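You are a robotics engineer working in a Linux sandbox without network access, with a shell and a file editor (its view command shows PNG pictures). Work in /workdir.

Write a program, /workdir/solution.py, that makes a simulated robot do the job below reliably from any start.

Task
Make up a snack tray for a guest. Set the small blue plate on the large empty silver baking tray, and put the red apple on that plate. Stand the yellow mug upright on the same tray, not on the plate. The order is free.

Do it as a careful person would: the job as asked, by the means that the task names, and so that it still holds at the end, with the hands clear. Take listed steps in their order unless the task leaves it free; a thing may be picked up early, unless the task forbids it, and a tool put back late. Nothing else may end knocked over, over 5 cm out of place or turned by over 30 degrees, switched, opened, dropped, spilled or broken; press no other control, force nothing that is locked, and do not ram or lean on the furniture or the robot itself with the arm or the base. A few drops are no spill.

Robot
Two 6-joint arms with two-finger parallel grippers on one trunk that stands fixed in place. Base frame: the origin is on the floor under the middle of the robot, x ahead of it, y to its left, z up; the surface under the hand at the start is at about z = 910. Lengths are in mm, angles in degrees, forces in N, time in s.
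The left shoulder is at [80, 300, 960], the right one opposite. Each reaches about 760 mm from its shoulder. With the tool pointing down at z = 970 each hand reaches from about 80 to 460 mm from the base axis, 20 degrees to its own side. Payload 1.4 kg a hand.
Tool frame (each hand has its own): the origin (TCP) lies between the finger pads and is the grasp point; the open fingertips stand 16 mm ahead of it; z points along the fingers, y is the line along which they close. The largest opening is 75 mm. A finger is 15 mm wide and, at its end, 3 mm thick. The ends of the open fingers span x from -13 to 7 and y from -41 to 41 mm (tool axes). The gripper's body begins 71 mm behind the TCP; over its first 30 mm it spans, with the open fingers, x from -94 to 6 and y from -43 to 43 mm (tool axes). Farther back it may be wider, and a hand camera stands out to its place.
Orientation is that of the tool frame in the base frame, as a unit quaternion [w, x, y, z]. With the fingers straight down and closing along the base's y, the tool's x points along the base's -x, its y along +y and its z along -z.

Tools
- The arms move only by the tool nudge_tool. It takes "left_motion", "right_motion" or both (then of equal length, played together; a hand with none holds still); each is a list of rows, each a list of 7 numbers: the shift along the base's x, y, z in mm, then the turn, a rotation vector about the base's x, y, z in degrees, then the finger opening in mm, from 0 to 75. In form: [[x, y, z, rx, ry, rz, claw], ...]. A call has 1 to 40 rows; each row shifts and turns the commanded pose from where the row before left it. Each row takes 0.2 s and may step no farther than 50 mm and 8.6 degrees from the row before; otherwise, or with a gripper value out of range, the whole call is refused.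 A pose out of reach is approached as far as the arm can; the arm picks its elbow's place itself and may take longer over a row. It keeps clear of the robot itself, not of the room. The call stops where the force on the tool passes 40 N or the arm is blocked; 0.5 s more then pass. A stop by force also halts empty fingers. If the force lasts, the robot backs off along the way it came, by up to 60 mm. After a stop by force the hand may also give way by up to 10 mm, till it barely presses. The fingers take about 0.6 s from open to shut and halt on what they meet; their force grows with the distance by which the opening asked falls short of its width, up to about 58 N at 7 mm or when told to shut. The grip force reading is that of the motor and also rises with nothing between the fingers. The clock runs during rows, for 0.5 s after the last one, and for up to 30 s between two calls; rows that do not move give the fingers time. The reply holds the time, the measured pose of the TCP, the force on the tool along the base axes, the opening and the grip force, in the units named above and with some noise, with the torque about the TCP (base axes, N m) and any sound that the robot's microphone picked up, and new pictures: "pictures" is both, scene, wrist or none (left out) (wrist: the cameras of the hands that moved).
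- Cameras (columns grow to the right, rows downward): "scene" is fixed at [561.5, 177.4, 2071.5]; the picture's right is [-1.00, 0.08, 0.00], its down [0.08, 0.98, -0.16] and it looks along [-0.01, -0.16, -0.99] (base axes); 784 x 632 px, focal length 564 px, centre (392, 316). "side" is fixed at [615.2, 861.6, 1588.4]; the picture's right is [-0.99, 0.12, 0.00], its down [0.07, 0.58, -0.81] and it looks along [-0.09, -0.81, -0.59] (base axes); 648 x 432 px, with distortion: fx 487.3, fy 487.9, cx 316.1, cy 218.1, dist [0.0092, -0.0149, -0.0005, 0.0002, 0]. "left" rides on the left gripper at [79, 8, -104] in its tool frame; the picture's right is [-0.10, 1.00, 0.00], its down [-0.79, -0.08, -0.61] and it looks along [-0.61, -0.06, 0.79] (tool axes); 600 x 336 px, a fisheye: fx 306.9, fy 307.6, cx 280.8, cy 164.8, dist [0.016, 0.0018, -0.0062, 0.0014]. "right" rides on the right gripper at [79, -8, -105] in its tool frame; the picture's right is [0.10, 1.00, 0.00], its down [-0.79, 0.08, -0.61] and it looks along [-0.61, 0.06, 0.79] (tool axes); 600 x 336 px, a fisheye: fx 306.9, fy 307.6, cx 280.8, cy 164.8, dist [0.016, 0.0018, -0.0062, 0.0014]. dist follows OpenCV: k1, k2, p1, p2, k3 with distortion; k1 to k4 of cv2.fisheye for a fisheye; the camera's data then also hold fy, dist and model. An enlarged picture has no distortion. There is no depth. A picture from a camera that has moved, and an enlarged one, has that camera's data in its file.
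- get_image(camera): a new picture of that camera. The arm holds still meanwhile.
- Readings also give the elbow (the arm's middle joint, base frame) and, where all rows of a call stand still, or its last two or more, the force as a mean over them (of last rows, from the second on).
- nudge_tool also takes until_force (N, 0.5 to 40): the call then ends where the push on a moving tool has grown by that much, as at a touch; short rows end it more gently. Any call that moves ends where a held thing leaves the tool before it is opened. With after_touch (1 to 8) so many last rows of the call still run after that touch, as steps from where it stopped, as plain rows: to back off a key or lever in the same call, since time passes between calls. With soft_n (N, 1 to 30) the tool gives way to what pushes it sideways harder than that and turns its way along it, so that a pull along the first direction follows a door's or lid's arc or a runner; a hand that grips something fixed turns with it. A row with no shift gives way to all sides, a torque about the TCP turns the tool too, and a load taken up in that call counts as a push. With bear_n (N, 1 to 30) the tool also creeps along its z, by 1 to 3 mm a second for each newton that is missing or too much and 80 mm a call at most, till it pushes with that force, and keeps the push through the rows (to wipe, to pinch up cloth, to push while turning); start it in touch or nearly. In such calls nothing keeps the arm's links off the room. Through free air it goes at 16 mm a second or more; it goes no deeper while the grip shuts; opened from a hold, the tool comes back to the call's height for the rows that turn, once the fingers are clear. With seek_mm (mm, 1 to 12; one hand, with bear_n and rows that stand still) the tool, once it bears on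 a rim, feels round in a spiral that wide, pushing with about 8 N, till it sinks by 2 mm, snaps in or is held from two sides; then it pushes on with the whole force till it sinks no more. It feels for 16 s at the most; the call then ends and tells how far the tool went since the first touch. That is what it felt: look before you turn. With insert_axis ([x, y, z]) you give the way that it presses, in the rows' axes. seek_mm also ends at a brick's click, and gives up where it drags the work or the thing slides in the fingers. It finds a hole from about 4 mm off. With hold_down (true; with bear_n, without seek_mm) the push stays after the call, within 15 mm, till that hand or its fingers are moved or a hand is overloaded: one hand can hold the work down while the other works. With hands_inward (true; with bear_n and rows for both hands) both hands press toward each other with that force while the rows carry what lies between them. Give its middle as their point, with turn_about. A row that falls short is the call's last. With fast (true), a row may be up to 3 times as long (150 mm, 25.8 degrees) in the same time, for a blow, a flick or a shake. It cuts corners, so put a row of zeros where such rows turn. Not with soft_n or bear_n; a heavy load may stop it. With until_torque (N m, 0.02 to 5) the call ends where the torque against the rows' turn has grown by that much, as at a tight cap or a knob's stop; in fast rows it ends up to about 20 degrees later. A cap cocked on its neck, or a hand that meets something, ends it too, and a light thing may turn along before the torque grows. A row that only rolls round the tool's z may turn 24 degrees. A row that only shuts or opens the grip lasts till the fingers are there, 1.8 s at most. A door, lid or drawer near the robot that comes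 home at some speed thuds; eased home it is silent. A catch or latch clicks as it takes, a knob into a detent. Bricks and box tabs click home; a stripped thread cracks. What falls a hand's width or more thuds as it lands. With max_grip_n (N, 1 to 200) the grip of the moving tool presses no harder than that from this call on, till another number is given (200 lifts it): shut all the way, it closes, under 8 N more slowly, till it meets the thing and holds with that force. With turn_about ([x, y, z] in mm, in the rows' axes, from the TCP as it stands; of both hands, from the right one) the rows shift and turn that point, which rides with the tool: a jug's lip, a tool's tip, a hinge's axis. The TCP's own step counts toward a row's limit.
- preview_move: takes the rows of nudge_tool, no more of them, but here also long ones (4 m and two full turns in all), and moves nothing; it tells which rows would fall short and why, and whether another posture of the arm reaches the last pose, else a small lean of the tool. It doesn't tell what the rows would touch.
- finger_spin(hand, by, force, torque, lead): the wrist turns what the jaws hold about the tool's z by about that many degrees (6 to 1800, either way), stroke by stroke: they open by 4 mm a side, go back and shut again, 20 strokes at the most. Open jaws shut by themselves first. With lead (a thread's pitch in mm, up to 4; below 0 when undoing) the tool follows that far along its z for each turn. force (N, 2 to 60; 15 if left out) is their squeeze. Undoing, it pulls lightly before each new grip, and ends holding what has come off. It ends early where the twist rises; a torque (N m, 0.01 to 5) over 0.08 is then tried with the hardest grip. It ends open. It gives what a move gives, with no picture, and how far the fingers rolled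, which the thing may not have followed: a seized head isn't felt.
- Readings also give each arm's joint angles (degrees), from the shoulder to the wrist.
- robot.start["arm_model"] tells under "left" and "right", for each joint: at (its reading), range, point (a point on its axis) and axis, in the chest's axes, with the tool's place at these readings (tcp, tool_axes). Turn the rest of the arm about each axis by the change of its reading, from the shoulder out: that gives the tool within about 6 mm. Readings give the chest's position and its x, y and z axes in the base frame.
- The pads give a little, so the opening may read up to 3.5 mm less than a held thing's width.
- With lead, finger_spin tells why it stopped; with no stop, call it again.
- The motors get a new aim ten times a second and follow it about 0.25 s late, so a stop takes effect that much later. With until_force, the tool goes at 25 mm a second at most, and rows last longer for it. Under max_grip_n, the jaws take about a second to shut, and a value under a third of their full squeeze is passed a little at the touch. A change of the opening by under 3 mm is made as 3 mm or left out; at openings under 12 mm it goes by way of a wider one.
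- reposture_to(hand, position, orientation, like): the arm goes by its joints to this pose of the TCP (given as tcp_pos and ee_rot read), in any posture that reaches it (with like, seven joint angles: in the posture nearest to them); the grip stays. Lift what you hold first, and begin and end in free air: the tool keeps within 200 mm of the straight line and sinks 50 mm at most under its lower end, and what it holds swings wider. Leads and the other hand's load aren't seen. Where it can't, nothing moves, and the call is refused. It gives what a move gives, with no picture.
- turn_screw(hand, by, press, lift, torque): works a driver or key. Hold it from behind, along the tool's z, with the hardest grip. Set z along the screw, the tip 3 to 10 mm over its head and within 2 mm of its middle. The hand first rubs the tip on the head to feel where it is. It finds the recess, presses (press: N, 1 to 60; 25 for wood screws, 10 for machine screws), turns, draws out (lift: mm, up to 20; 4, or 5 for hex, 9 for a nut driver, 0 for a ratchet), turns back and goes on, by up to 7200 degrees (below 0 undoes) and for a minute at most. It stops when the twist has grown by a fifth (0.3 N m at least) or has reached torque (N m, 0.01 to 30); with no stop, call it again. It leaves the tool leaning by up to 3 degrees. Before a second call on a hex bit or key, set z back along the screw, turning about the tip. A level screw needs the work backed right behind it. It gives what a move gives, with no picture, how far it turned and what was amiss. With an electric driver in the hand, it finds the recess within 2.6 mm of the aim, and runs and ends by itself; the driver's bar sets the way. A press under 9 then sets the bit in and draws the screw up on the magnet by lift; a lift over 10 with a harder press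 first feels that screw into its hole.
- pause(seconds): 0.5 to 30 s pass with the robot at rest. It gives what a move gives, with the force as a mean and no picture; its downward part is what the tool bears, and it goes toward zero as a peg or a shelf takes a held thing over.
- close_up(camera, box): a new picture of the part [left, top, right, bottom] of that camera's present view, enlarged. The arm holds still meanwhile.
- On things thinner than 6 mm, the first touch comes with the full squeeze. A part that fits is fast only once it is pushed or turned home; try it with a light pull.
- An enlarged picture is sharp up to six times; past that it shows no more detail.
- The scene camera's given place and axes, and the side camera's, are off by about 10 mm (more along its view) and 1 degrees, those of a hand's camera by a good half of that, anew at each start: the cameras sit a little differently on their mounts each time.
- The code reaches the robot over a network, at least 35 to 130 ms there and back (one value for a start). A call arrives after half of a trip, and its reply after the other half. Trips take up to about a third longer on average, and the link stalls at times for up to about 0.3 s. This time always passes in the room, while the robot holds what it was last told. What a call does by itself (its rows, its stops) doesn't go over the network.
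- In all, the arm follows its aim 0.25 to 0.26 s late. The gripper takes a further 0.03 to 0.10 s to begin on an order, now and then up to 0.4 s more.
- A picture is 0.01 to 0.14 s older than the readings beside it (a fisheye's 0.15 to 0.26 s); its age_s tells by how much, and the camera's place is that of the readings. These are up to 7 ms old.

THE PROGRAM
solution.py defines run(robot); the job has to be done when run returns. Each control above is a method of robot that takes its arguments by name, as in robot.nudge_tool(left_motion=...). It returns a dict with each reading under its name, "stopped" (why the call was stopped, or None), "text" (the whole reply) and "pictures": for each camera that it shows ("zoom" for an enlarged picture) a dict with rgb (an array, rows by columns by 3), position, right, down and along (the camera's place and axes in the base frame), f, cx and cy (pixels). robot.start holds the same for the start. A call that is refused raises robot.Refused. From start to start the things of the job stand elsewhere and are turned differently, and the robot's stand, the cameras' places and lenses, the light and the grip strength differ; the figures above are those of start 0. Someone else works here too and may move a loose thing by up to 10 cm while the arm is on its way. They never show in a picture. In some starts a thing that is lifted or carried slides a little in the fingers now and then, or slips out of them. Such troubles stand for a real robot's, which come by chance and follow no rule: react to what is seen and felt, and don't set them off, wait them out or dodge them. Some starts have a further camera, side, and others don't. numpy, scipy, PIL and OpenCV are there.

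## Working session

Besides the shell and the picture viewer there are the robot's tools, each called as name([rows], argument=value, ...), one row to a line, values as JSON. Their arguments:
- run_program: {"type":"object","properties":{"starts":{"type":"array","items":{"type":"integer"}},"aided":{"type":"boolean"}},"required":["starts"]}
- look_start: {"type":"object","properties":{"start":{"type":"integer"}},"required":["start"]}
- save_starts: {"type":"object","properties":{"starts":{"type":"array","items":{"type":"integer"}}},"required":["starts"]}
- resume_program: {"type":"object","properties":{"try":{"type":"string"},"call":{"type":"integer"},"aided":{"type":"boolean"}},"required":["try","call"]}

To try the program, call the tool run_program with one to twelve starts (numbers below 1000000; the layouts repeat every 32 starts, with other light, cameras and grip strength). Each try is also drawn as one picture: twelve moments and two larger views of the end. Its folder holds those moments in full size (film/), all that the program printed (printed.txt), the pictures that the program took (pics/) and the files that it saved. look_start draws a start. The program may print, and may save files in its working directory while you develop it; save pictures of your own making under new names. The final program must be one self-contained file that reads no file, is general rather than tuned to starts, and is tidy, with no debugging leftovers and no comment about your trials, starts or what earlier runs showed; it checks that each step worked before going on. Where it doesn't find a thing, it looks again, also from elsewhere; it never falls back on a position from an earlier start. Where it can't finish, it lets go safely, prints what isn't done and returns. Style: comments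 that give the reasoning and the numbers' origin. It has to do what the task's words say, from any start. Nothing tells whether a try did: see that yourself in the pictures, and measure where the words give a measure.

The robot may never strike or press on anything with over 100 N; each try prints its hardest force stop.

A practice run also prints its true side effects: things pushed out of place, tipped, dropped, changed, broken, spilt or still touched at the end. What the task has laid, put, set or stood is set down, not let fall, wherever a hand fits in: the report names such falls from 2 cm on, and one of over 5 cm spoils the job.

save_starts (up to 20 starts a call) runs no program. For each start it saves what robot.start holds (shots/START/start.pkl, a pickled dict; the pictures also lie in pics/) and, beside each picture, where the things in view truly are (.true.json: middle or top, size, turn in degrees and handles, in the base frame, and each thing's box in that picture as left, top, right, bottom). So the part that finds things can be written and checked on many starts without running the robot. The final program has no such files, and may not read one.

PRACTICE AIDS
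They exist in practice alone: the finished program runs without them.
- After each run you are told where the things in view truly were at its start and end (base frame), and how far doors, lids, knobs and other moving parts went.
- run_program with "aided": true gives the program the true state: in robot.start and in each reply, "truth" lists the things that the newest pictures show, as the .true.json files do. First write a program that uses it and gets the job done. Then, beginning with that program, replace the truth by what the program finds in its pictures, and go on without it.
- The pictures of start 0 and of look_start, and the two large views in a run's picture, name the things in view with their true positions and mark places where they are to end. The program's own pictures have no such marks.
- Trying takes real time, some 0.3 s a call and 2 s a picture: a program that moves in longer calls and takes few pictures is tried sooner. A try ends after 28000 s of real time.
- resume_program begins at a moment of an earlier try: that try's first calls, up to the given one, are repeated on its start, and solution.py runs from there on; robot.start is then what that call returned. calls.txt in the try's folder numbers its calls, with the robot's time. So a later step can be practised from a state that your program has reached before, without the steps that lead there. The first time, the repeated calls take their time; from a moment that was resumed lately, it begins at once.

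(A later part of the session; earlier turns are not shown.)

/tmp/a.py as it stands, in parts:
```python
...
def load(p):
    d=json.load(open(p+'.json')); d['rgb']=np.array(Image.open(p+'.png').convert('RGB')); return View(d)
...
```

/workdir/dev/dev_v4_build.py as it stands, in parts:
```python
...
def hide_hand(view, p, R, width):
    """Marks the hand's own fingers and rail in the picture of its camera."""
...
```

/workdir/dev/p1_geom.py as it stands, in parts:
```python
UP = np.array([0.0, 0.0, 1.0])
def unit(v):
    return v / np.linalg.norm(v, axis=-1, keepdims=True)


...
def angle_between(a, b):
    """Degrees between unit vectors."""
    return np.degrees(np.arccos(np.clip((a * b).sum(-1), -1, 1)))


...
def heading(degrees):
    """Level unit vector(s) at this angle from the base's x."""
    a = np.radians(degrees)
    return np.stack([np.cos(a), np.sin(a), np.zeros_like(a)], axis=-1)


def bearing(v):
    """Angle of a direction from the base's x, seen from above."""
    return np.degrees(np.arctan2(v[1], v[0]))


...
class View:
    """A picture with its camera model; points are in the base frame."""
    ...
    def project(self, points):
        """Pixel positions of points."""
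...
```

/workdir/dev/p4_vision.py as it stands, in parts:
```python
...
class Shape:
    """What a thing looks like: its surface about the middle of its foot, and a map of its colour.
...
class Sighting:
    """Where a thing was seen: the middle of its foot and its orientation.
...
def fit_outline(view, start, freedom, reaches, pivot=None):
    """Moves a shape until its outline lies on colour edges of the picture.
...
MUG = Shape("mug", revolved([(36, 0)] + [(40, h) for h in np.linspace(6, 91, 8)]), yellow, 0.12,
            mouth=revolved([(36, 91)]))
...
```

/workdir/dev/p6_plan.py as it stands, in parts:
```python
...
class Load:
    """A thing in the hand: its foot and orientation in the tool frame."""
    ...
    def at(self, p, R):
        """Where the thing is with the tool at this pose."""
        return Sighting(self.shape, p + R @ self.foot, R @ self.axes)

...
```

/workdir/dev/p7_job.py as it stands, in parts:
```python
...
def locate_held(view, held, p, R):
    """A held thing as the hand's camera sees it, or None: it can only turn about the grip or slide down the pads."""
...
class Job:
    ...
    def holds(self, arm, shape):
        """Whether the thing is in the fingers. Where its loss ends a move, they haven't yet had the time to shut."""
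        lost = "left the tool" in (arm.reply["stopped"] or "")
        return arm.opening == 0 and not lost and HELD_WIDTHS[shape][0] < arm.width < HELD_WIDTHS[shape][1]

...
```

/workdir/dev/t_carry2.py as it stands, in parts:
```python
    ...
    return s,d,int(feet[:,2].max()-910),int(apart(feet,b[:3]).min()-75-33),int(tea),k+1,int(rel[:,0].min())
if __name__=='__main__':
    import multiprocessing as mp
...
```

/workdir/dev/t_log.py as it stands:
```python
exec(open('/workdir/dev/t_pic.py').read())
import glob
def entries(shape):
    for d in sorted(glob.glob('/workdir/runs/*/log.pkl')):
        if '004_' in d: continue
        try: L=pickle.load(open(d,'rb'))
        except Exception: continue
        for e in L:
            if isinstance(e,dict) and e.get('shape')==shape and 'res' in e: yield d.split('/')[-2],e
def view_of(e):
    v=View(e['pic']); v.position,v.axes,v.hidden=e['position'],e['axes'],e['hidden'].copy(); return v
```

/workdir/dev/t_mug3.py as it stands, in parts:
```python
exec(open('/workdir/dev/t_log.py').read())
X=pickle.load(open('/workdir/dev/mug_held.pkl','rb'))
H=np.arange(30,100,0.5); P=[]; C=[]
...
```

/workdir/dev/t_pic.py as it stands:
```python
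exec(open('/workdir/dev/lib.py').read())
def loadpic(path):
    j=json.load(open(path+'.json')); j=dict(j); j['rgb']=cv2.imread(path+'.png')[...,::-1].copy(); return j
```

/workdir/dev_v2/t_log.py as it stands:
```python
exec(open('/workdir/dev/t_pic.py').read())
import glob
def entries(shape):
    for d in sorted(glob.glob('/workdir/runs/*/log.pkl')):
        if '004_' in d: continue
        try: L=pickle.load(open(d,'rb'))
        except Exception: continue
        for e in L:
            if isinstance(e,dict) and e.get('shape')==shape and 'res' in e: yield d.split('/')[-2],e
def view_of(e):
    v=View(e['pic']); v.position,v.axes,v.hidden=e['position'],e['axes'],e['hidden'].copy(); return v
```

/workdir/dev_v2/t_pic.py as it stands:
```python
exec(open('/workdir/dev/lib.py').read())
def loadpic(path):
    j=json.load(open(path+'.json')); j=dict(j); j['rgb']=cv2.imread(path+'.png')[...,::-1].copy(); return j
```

```bash
cd /workdir && python3 dev/t_mug4.py 1 && cat > dev/t_mug5.py <<'E'
exec(open('/workdir/dev/t_log.py').read())
X,out=pickle.load(open('/tmp/mug4.pkl','rb'))
m=np.array([[f[0] for f in o['fits']] for o in out]); dep=np.array([[f[4] for f in o['fits']] for o in out])
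k=m.argmax(1); n=np.arange(len(k)); best=dep[n,k]
print('depth',np.percentile(best,[0,1,5,25,50,75,95,99,100]))
# runner-up with a clearly other depth
ru=np.array([max([mm for mm,d in zip(m[i],dep[i]) if abs(d-best[i])>6],default=0) for i in n]); print('lead',np.percentile(100*(m.max(1)-ru),[0,1,5,25,50]))
terr=[]
for i,e in enumerate(X):
    f=out[i]['fits'][k[i]]; tl=angle_between(UP,f[3][:,2])
    if 'mug' in e['truth']: terr.append(tl-e['truth']['mug']['tilt'])
    if best[i]<17 or m[i].max()<0.68 or m[i].max()-m[i,0]>0.12 or m[i].max()-ru[i]<0.1: print(i,e['d'],e['n'],'k',k[i],'m %.2f m0 %.2f ru %.2f depth %.1f tilt %.0f'%(m[i].max(),m[i,0],ru[i],best[i],tl),'w',e['width'],e['truth'].get('mug',{}).get('tilt'))
print('tilt err',np.percentile(terr,[0,5,50,95,100]))
E
python3 dev/t_mug5.py
```

```text
t 0.3918492918748122 best [63.4 69.5 74.7 82.  86.3 90.3] first [34.8 50.  71.5 79.8 84.4 88.4]
depth [ 1.3  7.9 15.7 23.4 25.5 27.  29.  30.1 31.4]
lead [ 0.1  0.7  2.2 23.5 32. ]
5 009_start14 40 k 0 m 0.83 m0 0.83 ru 0.79 depth 26.7 tilt 1 w 8.7 2
6 009_start14 41 k 5 m 0.84 m0 0.82 ru 0.82 depth 18.2 tilt 10 w 8.7 2
7 009_start14 43 k 5 m 0.84 m0 0.82 ru 0.82 depth 17.5 tilt 11 w 8.7 3
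23 009_start6 24 k 8 m 0.90 m0 0.49 ru 0.56 depth 15.8 tilt 2 w 3.4 2
24 009_start6 25 k 1 m 0.85 m0 0.84 ru 0.51 depth 13.4 tilt 1 w 3.4 3
25 009_start6 26 k 2 m 0.87 m0 0.83 ru 0.50 depth 14.2 tilt 1 w 3.4 3
26 009_start9 24 k 5 m 0.90 m0 0.83 ru 0.87 depth 22.0 tilt 3 w 8.2 2
40 015_start106 14 k 3 m 0.92 m0 0.49 ru 0.49 depth 13.0 tilt 2 w 7.1 2
41 015_start106 15 k 5 m 0.86 m0 0.83 ru 0.43 depth 11.4 tilt 3 w 7.1 3
42 015_start106 16 k 3 m 0.89 m0 0.89 ru 0.44 depth 11.8 tilt 3 w 7.1 4
43 015_start106 17 k 3 m 0.84 m0 0.82 ru 0.43 depth 10.5 tilt 6 w 6.8 5
45 015_start108 15 k 0 m 0.90 m0 0.90 ru 0.88 depth 25.9 tilt 6 w 8.8 2
46 015_start108 16 k 8 m 0.87 m0 0.85 ru 0.85 depth 17.6 tilt 8 w 8.8 3
47 015_start108 17 k 0 m 0.89 m0 0.89 ru 0.87 depth 25.8 tilt 3 w 8.6 5
48 015_start108 18 k 0 m 0.87 m0 0.87 ru 0.87 depth 25.7 tilt 2 w 8.6 7
58 015_start123 14 k 1 m 0.86 m0 0.84 ru 0.85 depth 28.4 tilt 0 w 8.0 1
59 015_start123 15 k 0 m 0.87 m0 0.87 ru 0.80 depth 28.5 tilt 1 w 8.0 0
64 015_start127 16 k 6 m 0.86 m0 0.55 ru 0.82 depth 18.3 tilt 6 w 7.4 2
68 015_start96 21 k 5 m 0.82 m0 0.78 ru 0.81 depth 15.7 tilt 14 w 8.4 4
78 016_start133 21 k 0 m 0.82 m0 0.82 ru 0.73 depth 30.8 tilt 2 w 8.6 2
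80 016_start133 27 k 2 m 0.79 m0 0.76 ru 0.77 depth 26.2 tilt 3 w 8.4 1
83 016_start137 43 k 0 m 0.80 m0 0.80 ru 0.78 depth 22.4 tilt 18 w 4.2 18
84 016_start137 44 k 3 m 0.76 m0 0.75 ru 0.72 depth 25.9 tilt 13 w 4.2 8
85 016_start137 45 k 3 m 0.75 m0 0.74 ru 0.68 depth 22.2 tilt 4 w 4.2 4
101 019_start172 19 k 0 m 0.96 m0 0.96 ru 0.89 depth 25.2 tilt 7 w 8.8 None
103 019_start172 21 k 8 m 0.88 m0 0.87 ru 0.87 depth 16.4 tilt 8 w 8.8 None
105 019_start172 23 k 8 m 0.87 m0 0.86 ru 0.86 depth 12.7 tilt 10 w 8.2 None
109 019_start173 17 k 0 m 0.77 m0 0.77 ru 0.69 depth 26.3 tilt 0 w 5.0 None
113 019_start177 22 k 2 m 0.88 m0 0.85 ru 0.81 depth 27.0 tilt 3 w 7.1 None
121 019_start179 16 k 5 m 0.88 m0 0.79 ru 0.80 depth 17.0 tilt 6 w 7.0 None
122 019_start179 17 k 5 m 0.84 m0 0.80 ru 0.83 depth 17.2 tilt 11 w 7.0 None
141 019_start188 17 k 2 m 0.73 m0 0.70 ru 0.66 depth 29.1 tilt 1 w 8.3 None
149 020_start192 17 k 2 m 0.85 m0 0.83 ru 0.83 depth 26.8 tilt 2 w 8.3 4
156 020_start194 19 k 8 m 0.85 m0 0.83 ru 0.83 depth 18.0 tilt 11 w 6.5 1
157 020_start194 20 k 2 m 0.86 m0 0.84 ru 0.81 depth 28.1 tilt 2 w 6.5 0
158 020_start194 21 k 5 m 0.87 m0 0.84 ru 0.84 depth 18.0 tilt 12 w 6.5 1
173 020_start208 18 k 3 m 0.91 m0 0.87 ru 0.87 depth 19.2 tilt 5 w 7.2 0
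174 020_start208 19 k 5 m 0.94 m0 0.91 ru 0.91 depth 19.1 tilt 5 w 7.2 1
175 020_start208 20 k 3 m 0.93 m0 0.89 ru 0.89 depth 18.2 tilt 5 w 7.2 2
176 020_start208 21 k 8 m 0.88 m0 0.84 ru 0.84 depth 18.4 tilt 6 w 7.2 3
188 020_start216 21 k 2 m 0.84 m0 0.84 ru 0.84 depth 29.1 tilt 1 w 8.1 3
189 020_start216 22 k 2 m 0.90 m0 0.87 ru 0.84 depth 28.5 tilt 1 w 8.1 4
229 024_start309 19 k 14 m 0.88 m0 0.47 ru 0.50 depth 9.0 tilt 0 w 3.5 1
230 024_start309 20 k 1 m 0.86 m0 0.85 ru 0.46 depth 9.6 tilt 1 w 3.5 1
231 024_start309 21 k 7 m 0.78 m0 0.78 ru 0.41 depth 8.7 tilt 1 w 3.5 2
232 024_start309 22 k 2 m 0.76 m0 0.73 ru 0.45 depth 9.8 tilt 2 w 3.5 2
247 027_start302 29 k 8 m 0.87 m0 0.86 ru 0.86 depth 19.0 tilt 7 w 8.6 1
253 027_start304 57 k 0 m 0.85 m0 0.85 ru 0.83 depth 23.8 tilt 2 w 8.6 2
266 028_start297 34 k 2 m 0.88 m0 0.87 ru 0.83 depth 25.9 tilt 3 w 5.1 4
267 028_start297 35 k 0 m 0.89 m0 0.89 ru 0.87 depth 26.3 tilt 2 w 5.1 6
268 028_start304 23 k 8 m 0.84 m0 0.80 ru 0.80 depth 20.9 tilt 5 w 8.7 4
269 028_start304 24 k 0 m 0.86 m0 0.86 ru 0.85 depth 28.7 tilt 6 w 8.7 2
271 028_start304 26 k 0 m 0.84 m0 0.84 ru 0.81 depth 29.0 tilt 3 w 8.6 1
273 028_start329 29 k 0 m 0.87 m0 0.87 ru 0.86 depth 28.6 tilt 5 w 7.9 1
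275 028_start329 31 k 2 m 0.77 m0 0.77 ru 0.76 depth 26.5 tilt 1 w 7.9 3
277 028_start329 33 k 2 m 0.89 m0 0.87 ru 0.79 depth 28.4 tilt 2 w 7.9 5
278 028_start336 27 k 2 m 0.92 m0 0.89 ru 0.89 depth 25.0 tilt 4 w 7.4 1
279 028_start336 28 k 3 m 0.95 m0 0.88 ru 0.88 depth 17.5 tilt 6 w 7.4 0
280 028_start336 29 k 5 m 0.92 m0 0.88 ru 0.92 depth 17.0 tilt 7 w 7.4 2
281 028_start336 30 k 2 m 0.91 m0 0.90 ru 0.86 depth 24.5 tilt 3 w 7.2 4
301 029_start420 19 k 0 m 0.80 m0 0.80 ru 0.71 depth 26.4 tilt 1 w 5.5 None
318 029_start425 29 k 5 m 0.90 m0 0.86 ru 0.86 depth 19.6 tilt 5 w 7.7 None
319 029_start425 30 k 8 m 0.87 m0 0.84 ru 0.84 depth 19.5 tilt 7 w 7.7 None
320 029_start425 31 k 2 m 0.88 m0 0.84 ru 0.79 depth 26.7 tilt 3 w 7.7 None
321 029_start425 32 k 0 m 0.85 m0 0.85 ru 0.80 depth 28.6 tilt 3 w 7.7 None
322 029_start425 33 k 0 m 0.86 m0 0.86 ru 0.79 depth 27.4 tilt 2 w 7.7 None
332 034_start361 36 k 0 m 0.86 m0 0.86 ru 0.83 depth 27.5 tilt 5 w 7.7 1
333 034_start361 37 k 8 m 0.78 m0 0.75 ru 0.75 depth 18.8 tilt 8 w 7.7 2
334 034_start361 38 k 5 m 0.81 m0 0.78 ru 0.79 depth 18.4 tilt 9 w 7.7 2
335 034_start361 39 k 3 m 0.81 m0 0.80 ru 0.71 depth 28.0 tilt 4 w 7.7 3
336 034_start361 40 k 2 m 0.92 m0 0.90 ru 0.83 depth 27.7 tilt 2 w 7.7 4
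346 034_start393 28 k 0 m 0.88 m0 0.88 ru 0.84 depth 26.8 tilt 5 w 5.9 1
348 034_start393 30 k 2 m 0.89 m0 0.88 ru 0.85 depth 26.5 tilt 3 w 5.2 3
349 034_start393 31 k 0 m 0.82 m0 0.82 ru 0.81 depth 28.5 tilt 3 w 5.2 4
350 034_start393 32 k 2 m 0.86 m0 0.82 ru 0.79 depth 26.3 tilt 2 w 5.2 4
351 034_start457 23 k 2 m 0.95 m0 0.91 ru 0.90 depth 27.9 tilt 6 w 6.1 1
352 034_start457 24 k 0 m 0.90 m0 0.90 ru 0.87 depth 27.9 tilt 5 w 6.1 2
353 034_start457 31 k 2 m 0.76 m0 0.74 ru 0.68 depth 22.4 tilt 29 w 5.4 31
354 034_start457 32 k 5 m 0.78 m0 0.75 ru 0.77 depth 10.6 tilt 20 w 5.4 23
357 034_start489 19 k 5 m 0.88 m0 0.87 ru 0.87 depth 18.1 tilt 6 w 7.6 1
361 034_start489 27 k 0 m 0.88 m0 0.88 ru 0.82 depth 26.7 tilt 2 w 8.0 4
362 034_start489 28 k 5 m 0.84 m0 0.80 ru 0.82 depth 16.6 tilt 11 w 8.0 4
363 034_start489 29 k 5 m 0.80 m0 0.77 ru 0.77 depth 16.7 tilt 11 w 8.0 6
364 034_start521 19 k 0 m 0.88 m0 0.88 ru 0.87 depth 26.7 tilt 5 w 8.5 2
365 034_start521 20 k 2 m 0.86 m0 0.85 ru 0.79 depth 26.0 tilt 3 w 8.5 2
366 034_start521 21 k 2 m 0.80 m0 0.78 ru 0.73 depth 26.4 tilt 2 w 8.5 3
368 034_start521 23 k 2 m 0.88 m0 0.86 ru 0.82 depth 26.9 tilt 1 w 8.5 5
369 034_start553 19 k 1 m 0.91 m0 0.90 ru 0.83 depth 26.3 tilt 5 w 7.8 1
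371 034_start553 21 k 0 m 0.82 m0 0.82 ru 0.75 depth 25.6 tilt 3 w 7.8 3
372 034_start553 22 k 0 m 0.85 m0 0.85 ru 0.81 depth 26.3 tilt 2 w 7.8 4
373 034_start553 23 k 0 m 0.93 m0 0.93 ru 0.85 depth 26.6 tilt 2 w 7.8 6
377 035_start428 17 k 0 m 0.88 m0 0.88 ru 0.82 depth 25.6 tilt 6 w 8.4 None
378 035_start428 18 k 8 m 0.89 m0 0.82 ru 0.82 depth 17.4 tilt 7 w 8.4 None
379 035_start429 14 k 12 m 0.95 m0 0.47 ru 0.48 depth 7.9 tilt 2 w 3.2 None
380 035_start429 15 k 0 m 0.97 m0 0.97 ru 0.49 depth 8.1 tilt 1 w 3.2 None
381 035_start429 16 k 5 m 0.91 m0 0.90 ru 0.50 depth 7.9 tilt 0 w 3.2 None
382 035_start429 17 k 3 m 0.86 m0 0.84 ru 0.48 depth 7.9 tilt 0 w 3.2 None
387 035_start431 13 k 3 m 0.92 m0 0.52 ru 0.53 depth 14.4 tilt 2 w 3.5 None
388 035_start431 14 k 2 m 0.85 m0 0.84 ru 0.50 depth 14.5 tilt 2 w 3.5 None
389 035_start431 15 k 3 m 0.81 m0 0.80 ru 0.43 depth 13.5 tilt 2 w 3.5 None
390 035_start431 16 k 4 m 0.78 m0 0.76 ru 0.43 depth 14.4 tilt 1 w 3.5 None
404 035_start434 17 k 2 m 0.73 m0 0.72 ru 0.70 depth 24.8 tilt 1 w 7.8 None
416 035_start437 23 k 2 m 0.66 m0 0.64 ru 0.44 depth 22.6 tilt 3 w 5.9 None
418 035_start438 19 k 0 m 0.86 m0 0.86 ru 0.77 depth 25.6 tilt 2 w 7.4 None
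420 035_start438 21 k 0 m 0.78 m0 0.78 ru 0.70 depth 25.4 tilt 1 w 7.4 None
421 035_start438 22 k 0 m 0.74 m0 0.74 ru 0.72 depth 25.2 tilt 2 w 7.4 None
429 040_start12 18 k 0 m 0.84 m0 0.84 ru 0.83 depth 24.8 tilt 7 w 8.0 2
430 040_start12 19 k 5 m 0.82 m0 0.80 ru 0.81 depth 14.4 tilt 11 w 8.0 6
449 040_start9 23 k 5 m 0.89 m0 0.55 ru 0.69 depth 17.2 tilt 3 w 7.5 2
462 041_start76 15 k 0 m 0.92 m0 0.92 ru 0.91 depth 25.9 tilt 7 w 8.8 0
464 041_start76 17 k 2 m 0.92 m0 0.85 ru 0.84 depth 19.0 tilt 5 w 8.8 2
466 041_start76 19 k 8 m 0.85 m0 0.83 ru 0.83 depth 16.4 tilt 7 w 8.0 3
467 041_start76 20 k 2 m 0.82 m0 0.81 ru 0.78 depth 24.7 tilt 3 w 8.0 6
473 042_start393 30 k 6 m 0.92 m0 0.51 ru 0.69 depth 16.0 tilt 6 w 6.2 1
474 042_start393 31 k 2 m 0.82 m0 0.81 ru 0.51 depth 15.6 tilt 5 w 6.2 0
475 042_start393 32 k 0 m 0.83 m0 0.83 ru 0.53 depth 15.4 tilt 4 w 6.2 1
476 042_start393 33 k 2 m 0.85 m0 0.79 ru 0.49 depth 16.7 tilt 3 w 6.2 3
477 042_start393 34 k 2 m 0.88 m0 0.86 ru 0.53 depth 16.2 tilt 2 w 6.2 3
482 042_start425 26 k 5 m 0.86 m0 0.83 ru 0.84 depth 18.4 tilt 5 w 7.3 1
483 042_start425 27 k 8 m 0.84 m0 0.80 ru 0.80 depth 17.9 tilt 7 w 7.3 1
484 042_start425 28 k 3 m 0.85 m0 0.83 ru 0.83 depth 26.0 tilt 3 w 7.3 2
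485 042_start425 29 k 2 m 0.80 m0 0.78 ru 0.78 depth 26.4 tilt 3 w 7.3 4
486 042_start425 30 k 0 m 0.88 m0 0.88 ru 0.84 depth 26.8 tilt 2 w 7.3 5
489 042_start432 27 k 1 m 0.86 m0 0.55 ru 0.59 depth 18.2 tilt 7 w 7.6 3
490 042_start432 28 k 2 m 0.82 m0 0.79 ru 0.66 depth 15.3 tilt 6 w 7.3 4
491 042_start44 15 k 1 m 0.96 m0 0.93 ru 0.90 depth 25.1 tilt 7 w 8.5 1
495 042_start44 19 k 5 m 0.87 m0 0.84 ru 0.84 depth 14.8 tilt 13 w 8.5 7
497 043_start440 26 k 0 m 0.88 m0 0.88 ru 0.79 depth 26.4 tilt 4 w 6.8 None
498 043_start440 27 k 0 m 0.88 m0 0.88 ru 0.78 depth 26.9 tilt 2 w 6.8 None
506 043_start442 17 k 1 m 0.80 m0 0.78 ru 0.72 depth 28.3 tilt 0 w 6.2 None
514 043_start444 17 k 0 m 0.73 m0 0.73 ru 0.63 depth 28.5 tilt 1 w 8.4 None
525 043_start447 14 k 8 m 0.94 m0 0.91 ru 0.91 depth 19.1 tilt 6 w 8.1 None
526 043_start447 15 k 0 m 0.93 m0 0.93 ru 0.86 depth 26.6 tilt 3 w 8.1 None
527 043_start447 16 k 2 m 0.92 m0 0.91 ru 0.89 depth 25.7 tilt 2 w 8.1 None
543 043_start451 19 k 5 m 0.64 m0 0.61 ru 0.43 depth 24.5 tilt 4 w 7.7 None
544 043_start451 20 k 5 m 0.63 m0 0.60 ru 0.40 depth 25.8 tilt 2 w 7.7 None
549 044_start453 14 k 5 m 0.88 m0 0.83 ru 0.83 depth 20.1 tilt 12 w 8.6 None
550 044_start453 15 k 5 m 0.79 m0 0.79 ru 0.79 depth 20.3 tilt 12 w 8.6 None
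551 044_start453 16 k 8 m 0.72 m0 0.70 ru 0.70 depth 15.7 tilt 13 w 8.3 None
552 044_start453 17 k 0 m 0.71 m0 0.71 ru 0.65 depth 27.8 tilt 7 w 8.2 None
568 044_start458 22 k 2 m 0.85 m0 0.84 ru 0.79 depth 26.1 tilt 1 w 8.4 None
572 044_start459 28 k 5 m 0.67 m0 0.66 ru 0.38 depth 23.7 tilt 3 w 5.7 None
600 046_start466 16 k 2 m 0.80 m0 0.75 ru 0.79 depth 28.8 tilt 2 w 8.1 None
601 046_start466 17 k 5 m 0.84 m0 0.74 ru 0.76 depth 17.3 tilt 14 w 8.1 None
602 046_start466 18 k 5 m 0.82 m0 0.78 ru 0.78 depth 17.0 tilt 14 w 8.1 None
603 046_start467 15 k 2 m 0.94 m0 0.90 ru 0.90 depth 20.3 tilt 6 w 8.3 None
604 046_start467 16 k 8 m 0.90 m0 0.87 ru 0.87 depth 14.4 tilt 9 w 7.4 None
605 046_start467 17 k 0 m 0.85 m0 0.85 ru 0.81 depth 26.8 tilt 3 w 6.3 None
612 046_start469 29 k 9 m 0.88 m0 0.43 ru 0.46 depth 3.5 tilt 2 w 3.1 None
613 046_start469 30 k 0 m 0.85 m0 0.85 ru 0.45 depth 3.6 tilt 2 w 3.1 None
614 046_start469 31 k 0 m 0.88 m0 0.88 ru 0.45 depth 4.1 tilt 1 w 3.1 None
615 046_start469 32 k 6 m 0.87 m0 0.82 ru 0.45 depth 1.3 tilt 3 w 3.0 None
623 046_start471 17 k 2 m 0.79 m0 0.77 ru 0.73 depth 26.4 tilt 0 w 7.2 None
624 046_start472 25 k 9 m 0.91 m0 0.35 ru 0.50 depth 4.8 tilt 2 w 3.1 None
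630 046_start473 21 k 0 m 0.65 m0 0.65 ru 0.57 depth 29.2 tilt 4 w 7.0 None
638 046_start493 22 k 2 m 0.84 m0 0.82 ru 0.77 depth 21.0 tilt 0 w 3.8 None
644 049_start478 18 k 2 m 0.76 m0 0.75 ru 0.66 depth 22.9 tilt 3 w 4.2 3
648 049_start496 28 k 8 m 0.92 m0 0.82 ru 0.86 depth 17.0 tilt 3 w 6.8 5
649 049_start496 29 k 8 m 0.83 m0 0.48 ru 0.48 depth 17.3 tilt 7 w 6.8 10
tilt err [-5.9 -2.7  0.6  5.5 10.8]
```

```bash
cd /workdir
cat > dev/t_mug6.py <<'E'
# adds the held pictures of final-build run 048_496 (poses rebuilt from the dev run of the same start)
exec(open('/workdir/dev/t_log.py').read())
X=pickle.load(open('/workdir/dev/mug_held.pkl','rb')); X=[e for e in X if not e['d'].startswith('048')]
ref=[e for e in X if e['d']=='049_start496'][0]; v0=View(ref['pic'])
from PIL import Image
def entry(n,w):
    pic=json.load(open(f'/workdir/runs/048_start496/pics/{n}_left.json')); pic['rgb']=np.array(Image.open(f'/workdir/runs/048_start496/pics/{n}_left.png').convert('RGB'))
    v=View(pic); T=v.axes@np.linalg.inv(v0.axes); mv=lambda x: v.position+T@(x-v0.position)
    p,R=mv(ref['p']),T@ref['R']; v.position,v.axes=mv(ref['position']),T@ref['axes']; hide_hand(v,p,R,w)
    return dict(d='048_start496',n=n,pic=pic,position=v.position,axes=v.axes,hidden=v.hidden,p=p,R=R,width=w,opening=0,foot=mv(ref['foot']),footR=T@ref['footR'],truth={},res=None)
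X+=[entry(127,9),entry(129,4),entry(132,4)]
pickle.dump(X,open('/workdir/dev/mug_held.pkl','wb'))
for e in X[-3:]:
    r=locate_held(view_of(e),Sighting(MUG,e['foot'],e['footR']),e['p'],e['R']); print(r and (r.matched,r.foot-e['foot']))
E
python3 dev/t_mug6.py
cat > dev/t_mug4.py <<'E'
exec(open('/workdir/dev/t_log.py').read())
import multiprocessing as mp
from itertools import groupby
VAR=sys.argv[1]
BARE=Shape('mug',MUG.surface,yellow,0.12)
class Striped(Shape):
    def edges(self, view, foot, R):
        camera=R.T @ (view.position - foot)
        points, normals = (MUG if VAR in 'BD' and camera[2]>96 else BARE).edges(view, foot, R, 60 if VAR in 'AB' else 40)
        arc = 40 * heading(bearing(camera) + np.linspace(-55, 55, 12))
        for height, way in ((54, 1), (61.5, -1), (67, 1), (74.5, -1), (92.5, 1))[:4 if VAR in 'BD' else 5]:
            ring = arc + height * UP
            along = np.gradient(view.project(foot + ring @ R.T), axis=0)
            points, normals = np.vstack([points, ring]), np.vstack([normals, way * unit(along[:, ::-1] * [1, -1])])
        return points, normals
HM=Striped('mug',MUG.surface,yellow,0.12)
def new(view,held,p,R):
    down = unit(R[2, 1] * R[:, 1] - UP)
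    fits=[fit_outline(view,Sighting(HM,held.foot+s*down,held.R),[2,2,2,5,5,0],(8,5,4,3,3),pivot=p) for s in (0,7,14,21)]
    return fits
def one(g):
    out=[]; load=None
    for e in g:
        p,R=e['p'],e['R']; v=view_of(e)
        held=Sighting(MUG,e['foot'],e['footR']) if load is None or e['n']-n>2 else load.at(p,R)
        fits=new(v,held,p,R); k=int(np.argmax([f.matched+0.15*(f is fits[0]) for f in fits])); f=fits[k]
        tip=p+15*R[:,2]; dep=lambda x: 92-(tip-x.foot)@x.R[:,2]
        load=Load(Sighting(MUG,f.foot,f.R) if f.matched>0.55 else held,p,R); n=e['n']
        out.append(dict(d=e['d'],n=n,k=k,m=f.matched,m0=fits[0].matched,dep=dep(f),dep0=dep(held),tilt=f.tilt,T=e['truth'].get('mug',{}).get('tilt',np.nan),ru=max([x.matched for x in fits if abs(dep(x)-dep(f))>6],default=0),foot=f.foot,R=f.R))
    return out
if __name__=='__main__':
    X=pickle.load(open('/workdir/dev/mug_held.pkl','rb'))
    with mp.Pool(2) as P: out=sum(P.map(one,[list(g) for d,g in groupby(X,key=lambda e:e['d'])]),[])
    pickle.dump(out,open(f'/tmp/mug4{VAR}.pkl','wb'))
    A=lambda k: np.array([o[k] for o in out]); pc=lambda x,q: np.nanpercentile(x,q)
    print(VAR,'m',pc(100*A('m'),[0,1,5,25,50]),'ru',pc(100*A('ru'),[50,95,99,100]),'tilt err',pc(A('tilt')-A('T'),[0,5,50,95,100]),'ddep',pc((A('dep')-A('dep0'))[A('k')==0],[0,1,5,50,95,99,100]))
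    print('  ',' | '.join(f"{o['d'][:3]}_{o['d'][9:]}:{o['n']} {o['dep0']:.0f}>{o['dep']:.0f} m{100*o['m']:.0f}/{100*o['m0']:.0f}" for o in out if o['k'] or o['d'][:3]=='048'))
E
for v in A B D; do python3 dev/t_mug4.py $v; done
```

```text
None
None
None
A m [ 0.  65.8 71.9 80.2 84.6] ru [50.  58.3 85.7 95.5] tilt err [-5.9 -2.7  0.3  4.7  7.4] ddep [-5.6 -3.4 -1.2  0.2  2.3  3.7  4.7]
   009_6:24 24>15 m90/51 | 015_106:14 24>13 m92/56 | 015_127:16 21>9 m81/58 | 024_309:19 26>9 m86/47 | 035_429:14 24>8 m95/47 | 035_431:13 26>14 m92/50 | 042_393:30 29>16 m92/50 | 042_432:27 24>18 m85/55 | 046_469:29 27>4 m89/41 | 046_472:25 24>4 m90/34 | 048_496:127 15>15 m0/0 | 048_496:129 15>15 m0/0 | 048_496:132 15>15 m0/0
B m [ 0.  70.  75.  80.9 84.4] ru [39.1 45.9 51.5 56.8] tilt err [-6.6 -3.5  0.2  4.   6.3] ddep [-6.  -3.1 -1.   0.1  1.6  3.5  4.4]
   009_6:24 24>15 m86/38 | 015_106:14 24>11 m88/52 | 015_127:16 24>18 m88/46 | 024_309:19 26>9 m93/35 | 035_429:14 24>7 m90/43 | 035_431:13 26>13 m90/38 | 042_393:30 29>15 m92/44 | 042_432:27 23>17 m83/50 | 046_469:29 26>2 m86/34 | 046_472:25 24>3 m88/24 | 048_496:127 15>8 m18/0 | 048_496:129 15>-1 m17/0 | 048_496:132 15>15 m0/0
D m [ 0.  71.6 77.1 82.8 85.9] ru [40.2 46.5 51.5 67.6] tilt err [-6.6 -3.5  0.1  3.9  6.3] ddep [-5.6 -2.5 -1.   0.1  1.5  3.4  4.3]
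   009_6:24 24>15 m89/39 | 015_106:14 24>12 m89/36 | 015_127:16 24>18 m90/47 | 024_309:19 26>9 m92/38 | 035_429:14 24>7 m92/43 | 035_431:13 26>13 m88/40 | 042_393:30 29>14 m93/44 | 042_432:27 23>17 m86/51 | 046_469:29 26>2 m86/34 | 046_472:25 24>3 m89/27 | 048_496:127 15>6 m15/0 | 048_496:129 15>15 m0/0 | 048_496:132 15>15 m0/0
```

```bash
cd /workdir && python3 - <<'E'
import re
s=open('dev/t_mug6.py').read()
s=s.replace("foot=mv(ref['foot']),footR=T@ref['footR']","foot=p+R@(ref['R'].T@(ref['foot']-ref['p'])*[1,-1,1]),footR=T@ref['footR']")
open('dev/t_mug6.py','w').write(s)
E
python3 dev/t_mug6.py; python3 dev/t_mug4.py B | cut -c1-900; python3 - <<'E'
import pickle
out=pickle.load(open('/tmp/mug4B.pkl','rb'))
print([(o['d'],o['n'],round(o['m'],2)) for o in out if o['m']<0.7])
E
```

```text
None
None
None
B m [68.8 71.5 75.5 81.  84.4] ru [39.1 46.  51.5 56.8] tilt err [-6.6 -3.5  0.2  4.   6.3] ddep [-6.  -3.1 -1.   0.1  1.6  3.5  4.4]
   009_6:24 24>15 m86/38 | 015_106:14 24>11 m88/52 | 015_127:16 24>18 m88/46 | 024_309:19 26>9 m93/35 | 035_429:14 24>7 m90/43 | 035_431:13 26>13 m90/38 | 042_393:30 29>15 m92/44 | 042_432:27 23>17 m83/50 | 046_469:29 26>2 m86/34 | 046_472:25 24>3 m88/24 | 048_496:127 23>24 m84/84 | 048_496:129 24>0 m83/42 | 048_496:132 23>0 m85/40
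[('041_start12', 19, np.float64(0.7)), ('043_start451', 19, np.float64(0.69)), ('044_start462', 16, np.float64(0.69)), ('046_start473', 21, np.float64(0.69))]
```

```bash
cd /workdir && cat > dev/t_pl0.py <<'E'
exec(open('/workdir/dev/t_log.py').read())
from itertools import groupby
X=[]
for d,e in entries('plate'):
    if e['opening']==0 and d[:3]>='015': e=dict(e); e['d']=d; X.append(e)
pickle.dump(X,open('/workdir/dev/plate_held.pkl','wb'))
print(len(X),'none',sum(e['res'] is None for e in X))
for d,g in groupby(X,key=lambda e:e['d']):
    g=list(g); w=[e['width'] for e in g]; s=''; flag=False
    if 'small plate' in g[0]['truth']:
        c=np.array([e['R'].T@(np.array(e['truth']['small plate']['centre'])-e['p']) for e in g])
        dd=np.linalg.norm(c-c[0],axis=1); tl=[e['truth']['small plate']['tilt'] for e in g]
        s=f"dd {dd.round()} tilt {tl}"; flag=dd.max()>9 or max(tl)>13
    mv=['-' if e['res'] is None else round(np.linalg.norm(e['res'][0]-e['foot'])) for e in g]
    if flag or max([m for m in mv if m!='-'],default=0)>10: print(d,[e['n'] for e in g][0],'w',w,s,mv)
E
python3 dev/t_pl0.py | cut -c1-200
```

```text
781 none 73
015_start101 5 w [3.4, 3.4, 3.4, 3.4, 3.4] dd [0. 2. 3. 4. 4.] tilt [0, 0, 1, 2, 3] [2, 3, 5, 32, 24]
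015_start103 5 w [3.5, 3.5, 3.5, 3.5, 3.5] dd [ 0.  4.  6.  8. 10.] tilt [4, 2, 1, 2, 4] [2, 1, 6, 4, 3]
015_start127 5 w [3.4, 3.4, 3.4, 3.4] dd [ 0.  2.  8. 10.] tilt [2, 1, 2, 8] [4, 1, 7, 6]
015_start99 5 w [3.8, 3.8, 3.8, 3.8, 3.8] dd [ 0.  3.  6.  8. 10.] tilt [7, 5, 2, 2, 4] [3, 2, 11, 9, '-']
016_start130 5 w [3.4, 3.4, 3.4, 5.2, 5.2] dd [ 0.  1.  1. 54. 53.] tilt [4, 3, 2, 10, 2] [1, 1, 1, 1, 1]
016_start139 5 w [5.3, 5.3, 5.3, 4.9, 4.9] dd [ 0.  2.  2. 54. 53.] tilt [2, 1, 1, 13, 3] [1, 0, 0, 2, 0]
016_start148 5 w [3.4, 3.4, 3.4, 4.4, 4.4] dd [ 0. 13. 19. 34. 36.] tilt [1, 4, 4, 12, 1] [3, 6, 3, 4, 0]
016_start152 5 w [5.1, 5.1, 5.1, 5.4, 5.4] dd [ 0.  1.  1. 53. 53.] tilt [2, 2, 1, 3, 5] [4, 1, 0, 5, 1]
020_start193 5 w [3.4, 3.4, 3.4, 3.4] dd [ 0.  3.  8. 12.] tilt [6, 4, 2, 2] [2, 1, 3, '-']
020_start198 5 w [3.7, 3.7, 3.7, 3.7, 3.7] dd [ 0.  4.  8. 11. 13.] tilt [4, 1, 1, 3, 5] [2, 1, 1, 1, 0]
020_start207 5 w [3.5, 3.5, 3.2, 3.0] dd [ 0.  3. 21. 24.] tilt [7, 6, 13, 16] [2, 0, '-', '-']
020_start212 5 w [3.5, 3.5, 3.5, 3.5] dd [ 0.  8. 13. 17.] tilt [1, 1, 4, 7] [1, 1, 0, 1]
020_start222 5 w [3.4, 3.4, 3.4, 3.4] dd [ 0.  6.  9. 12.] tilt [0, 2, 5, 7] [1, 0, 0, 0]
021_start225 5 w [3.5, 3.5, 3.5, 3.5, 5.8, 5.8] dd [ 0.  5.  8. 12. 51. 53.] tilt [6, 4, 2, 4, 2, 7] [3, 0, 4, 4, '-', '-']
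021_start227 5 w [4.8, 4.8, 4.8, 4.8, 4.8, 4.1, 3.9] dd [0. 2. 5. 7. 9. 9. 9.] tilt [4, 3, 1, 2, 3, 6, 7] [3, 0, 0, 1, 0, '-', '-']
024_start294 8 w [4.9, 4.9, 4.9, 4.9, 4.9, 4.9] dd [ 0.  4.  6. 10. 12. 14.] tilt [2, 1, 2, 3, 4, 5] [2, 0, 1, 1, 0, '-']
024_start309 5 w [3.5, 3.5, 3.5, 3.5, 3.2] dd [ 0.  2.  6.  6. 11.] tilt [2, 2, 3, 2, 3] [2, 0, 1, 1, 3]
027_start304 5 w [3.4, 3.4, 3.4, 3.4, 3.5, 3.4] dd [ 0.  2.  4.  8.  8. 10.] tilt [6, 5, 4, 4, 7, 3] [4, 0, 3, 7, 4, 1]
027_start314 5 w [3.5, 3.5, 3.5, 3.5, 3.5, 5.0, 5.0] dd [ 0.  5.  9. 13. 16.  9. 11.] tilt [7, 6, 5, 4, 5, 3, 3] [2, 1, 1, 1, 0, 2, 0]
034_start368 5 w [3.4, 3.4, 3.4, 3.4] dd [0. 4. 7. 9.] tilt [5, 4, 3, 4] [2, 1, 1, 0]
034_start457 8 w [3.5, 3.4, 3.4, 3.4, 3.4, 3.4] dd [ 0. 13. 12. 10. 14. 15.] tilt [5, 10, 8, 6, 4, 3] [2, 10, 5, 4, '-', '-']
035_start429 5 w [3.2, 3.0, 3.0, 3.0, 3.0]  [14, 5, 2, 2, 2]
035_start433 5 w [4.6, 4.6, 4.6, 4.6, 4.6]  [2, 0, 0, 2, 11]
039_start3 5 w [4.1, 4.1, 4.1, 4.1, 4.1] dd [ 0.  4.  8.  9. 11.] tilt [6, 5, 2, 2, 2] [2, 0, 0, 2, 1]
039_start46 8 w [3.4, 3.4, 3.4, 3.4, 3.4, 3.4, 3.4] dd [ 0.  9.  9. 10.  9. 10. 10.] tilt [3, 2, 2, 2, 2, 2, 2] [2, 3, 1, 2, '-', '-', '-']
039_start6 5 w [3.6, 3.6, 3.6, 3.6, 3.6, 3.6] dd [ 0.  3.  7. 10. 12. 12.] tilt [4, 2, 1, 3, 3, 6] [1, 0, 1, 2, 3, 2]
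040_start18 5 w [3.5, 3.5, 3.5, 3.2, 3.2, 3.2] dd [ 0.  2.  2.  7.  8. 10.] tilt [1, 4, 5, 4, 4, 5] [2, 2, 1, 3, 1, 1]
040_start46 8 w [5.0, 4.8, 4.5, 3.9, 3.9, 3.9] dd [ 0. 14. 11. 14. 14. 16.] tilt [1, 8, 5, 3, 2, 1] [1, 7, 2, '-', '-', 4]
041_start12 5 w [5.4, 5.4, 5.4, 5.4, 5.4, 5.4, 3.5, 3.5] dd [ 0.  2.  4.  5.  6.  7. 53. 52.] tilt [3, 2, 1, 0, 2, 3, 2, 10] [1, 0, 0, 1, 0, 0, '-', '-']
049_start478 5 w [3.4, 3.4, 3.4, 3.4] dd [ 0.  5.  8. 11.] tilt [0, 3, 5, 7] [3, 0, 0, 0]
049_start496 5 w [3.5, 3.2, 3.2, 3.2] dd [ 0. 14. 11.  8.] tilt [7, 11, 6, 4] [7, 7, 3, 2]
```

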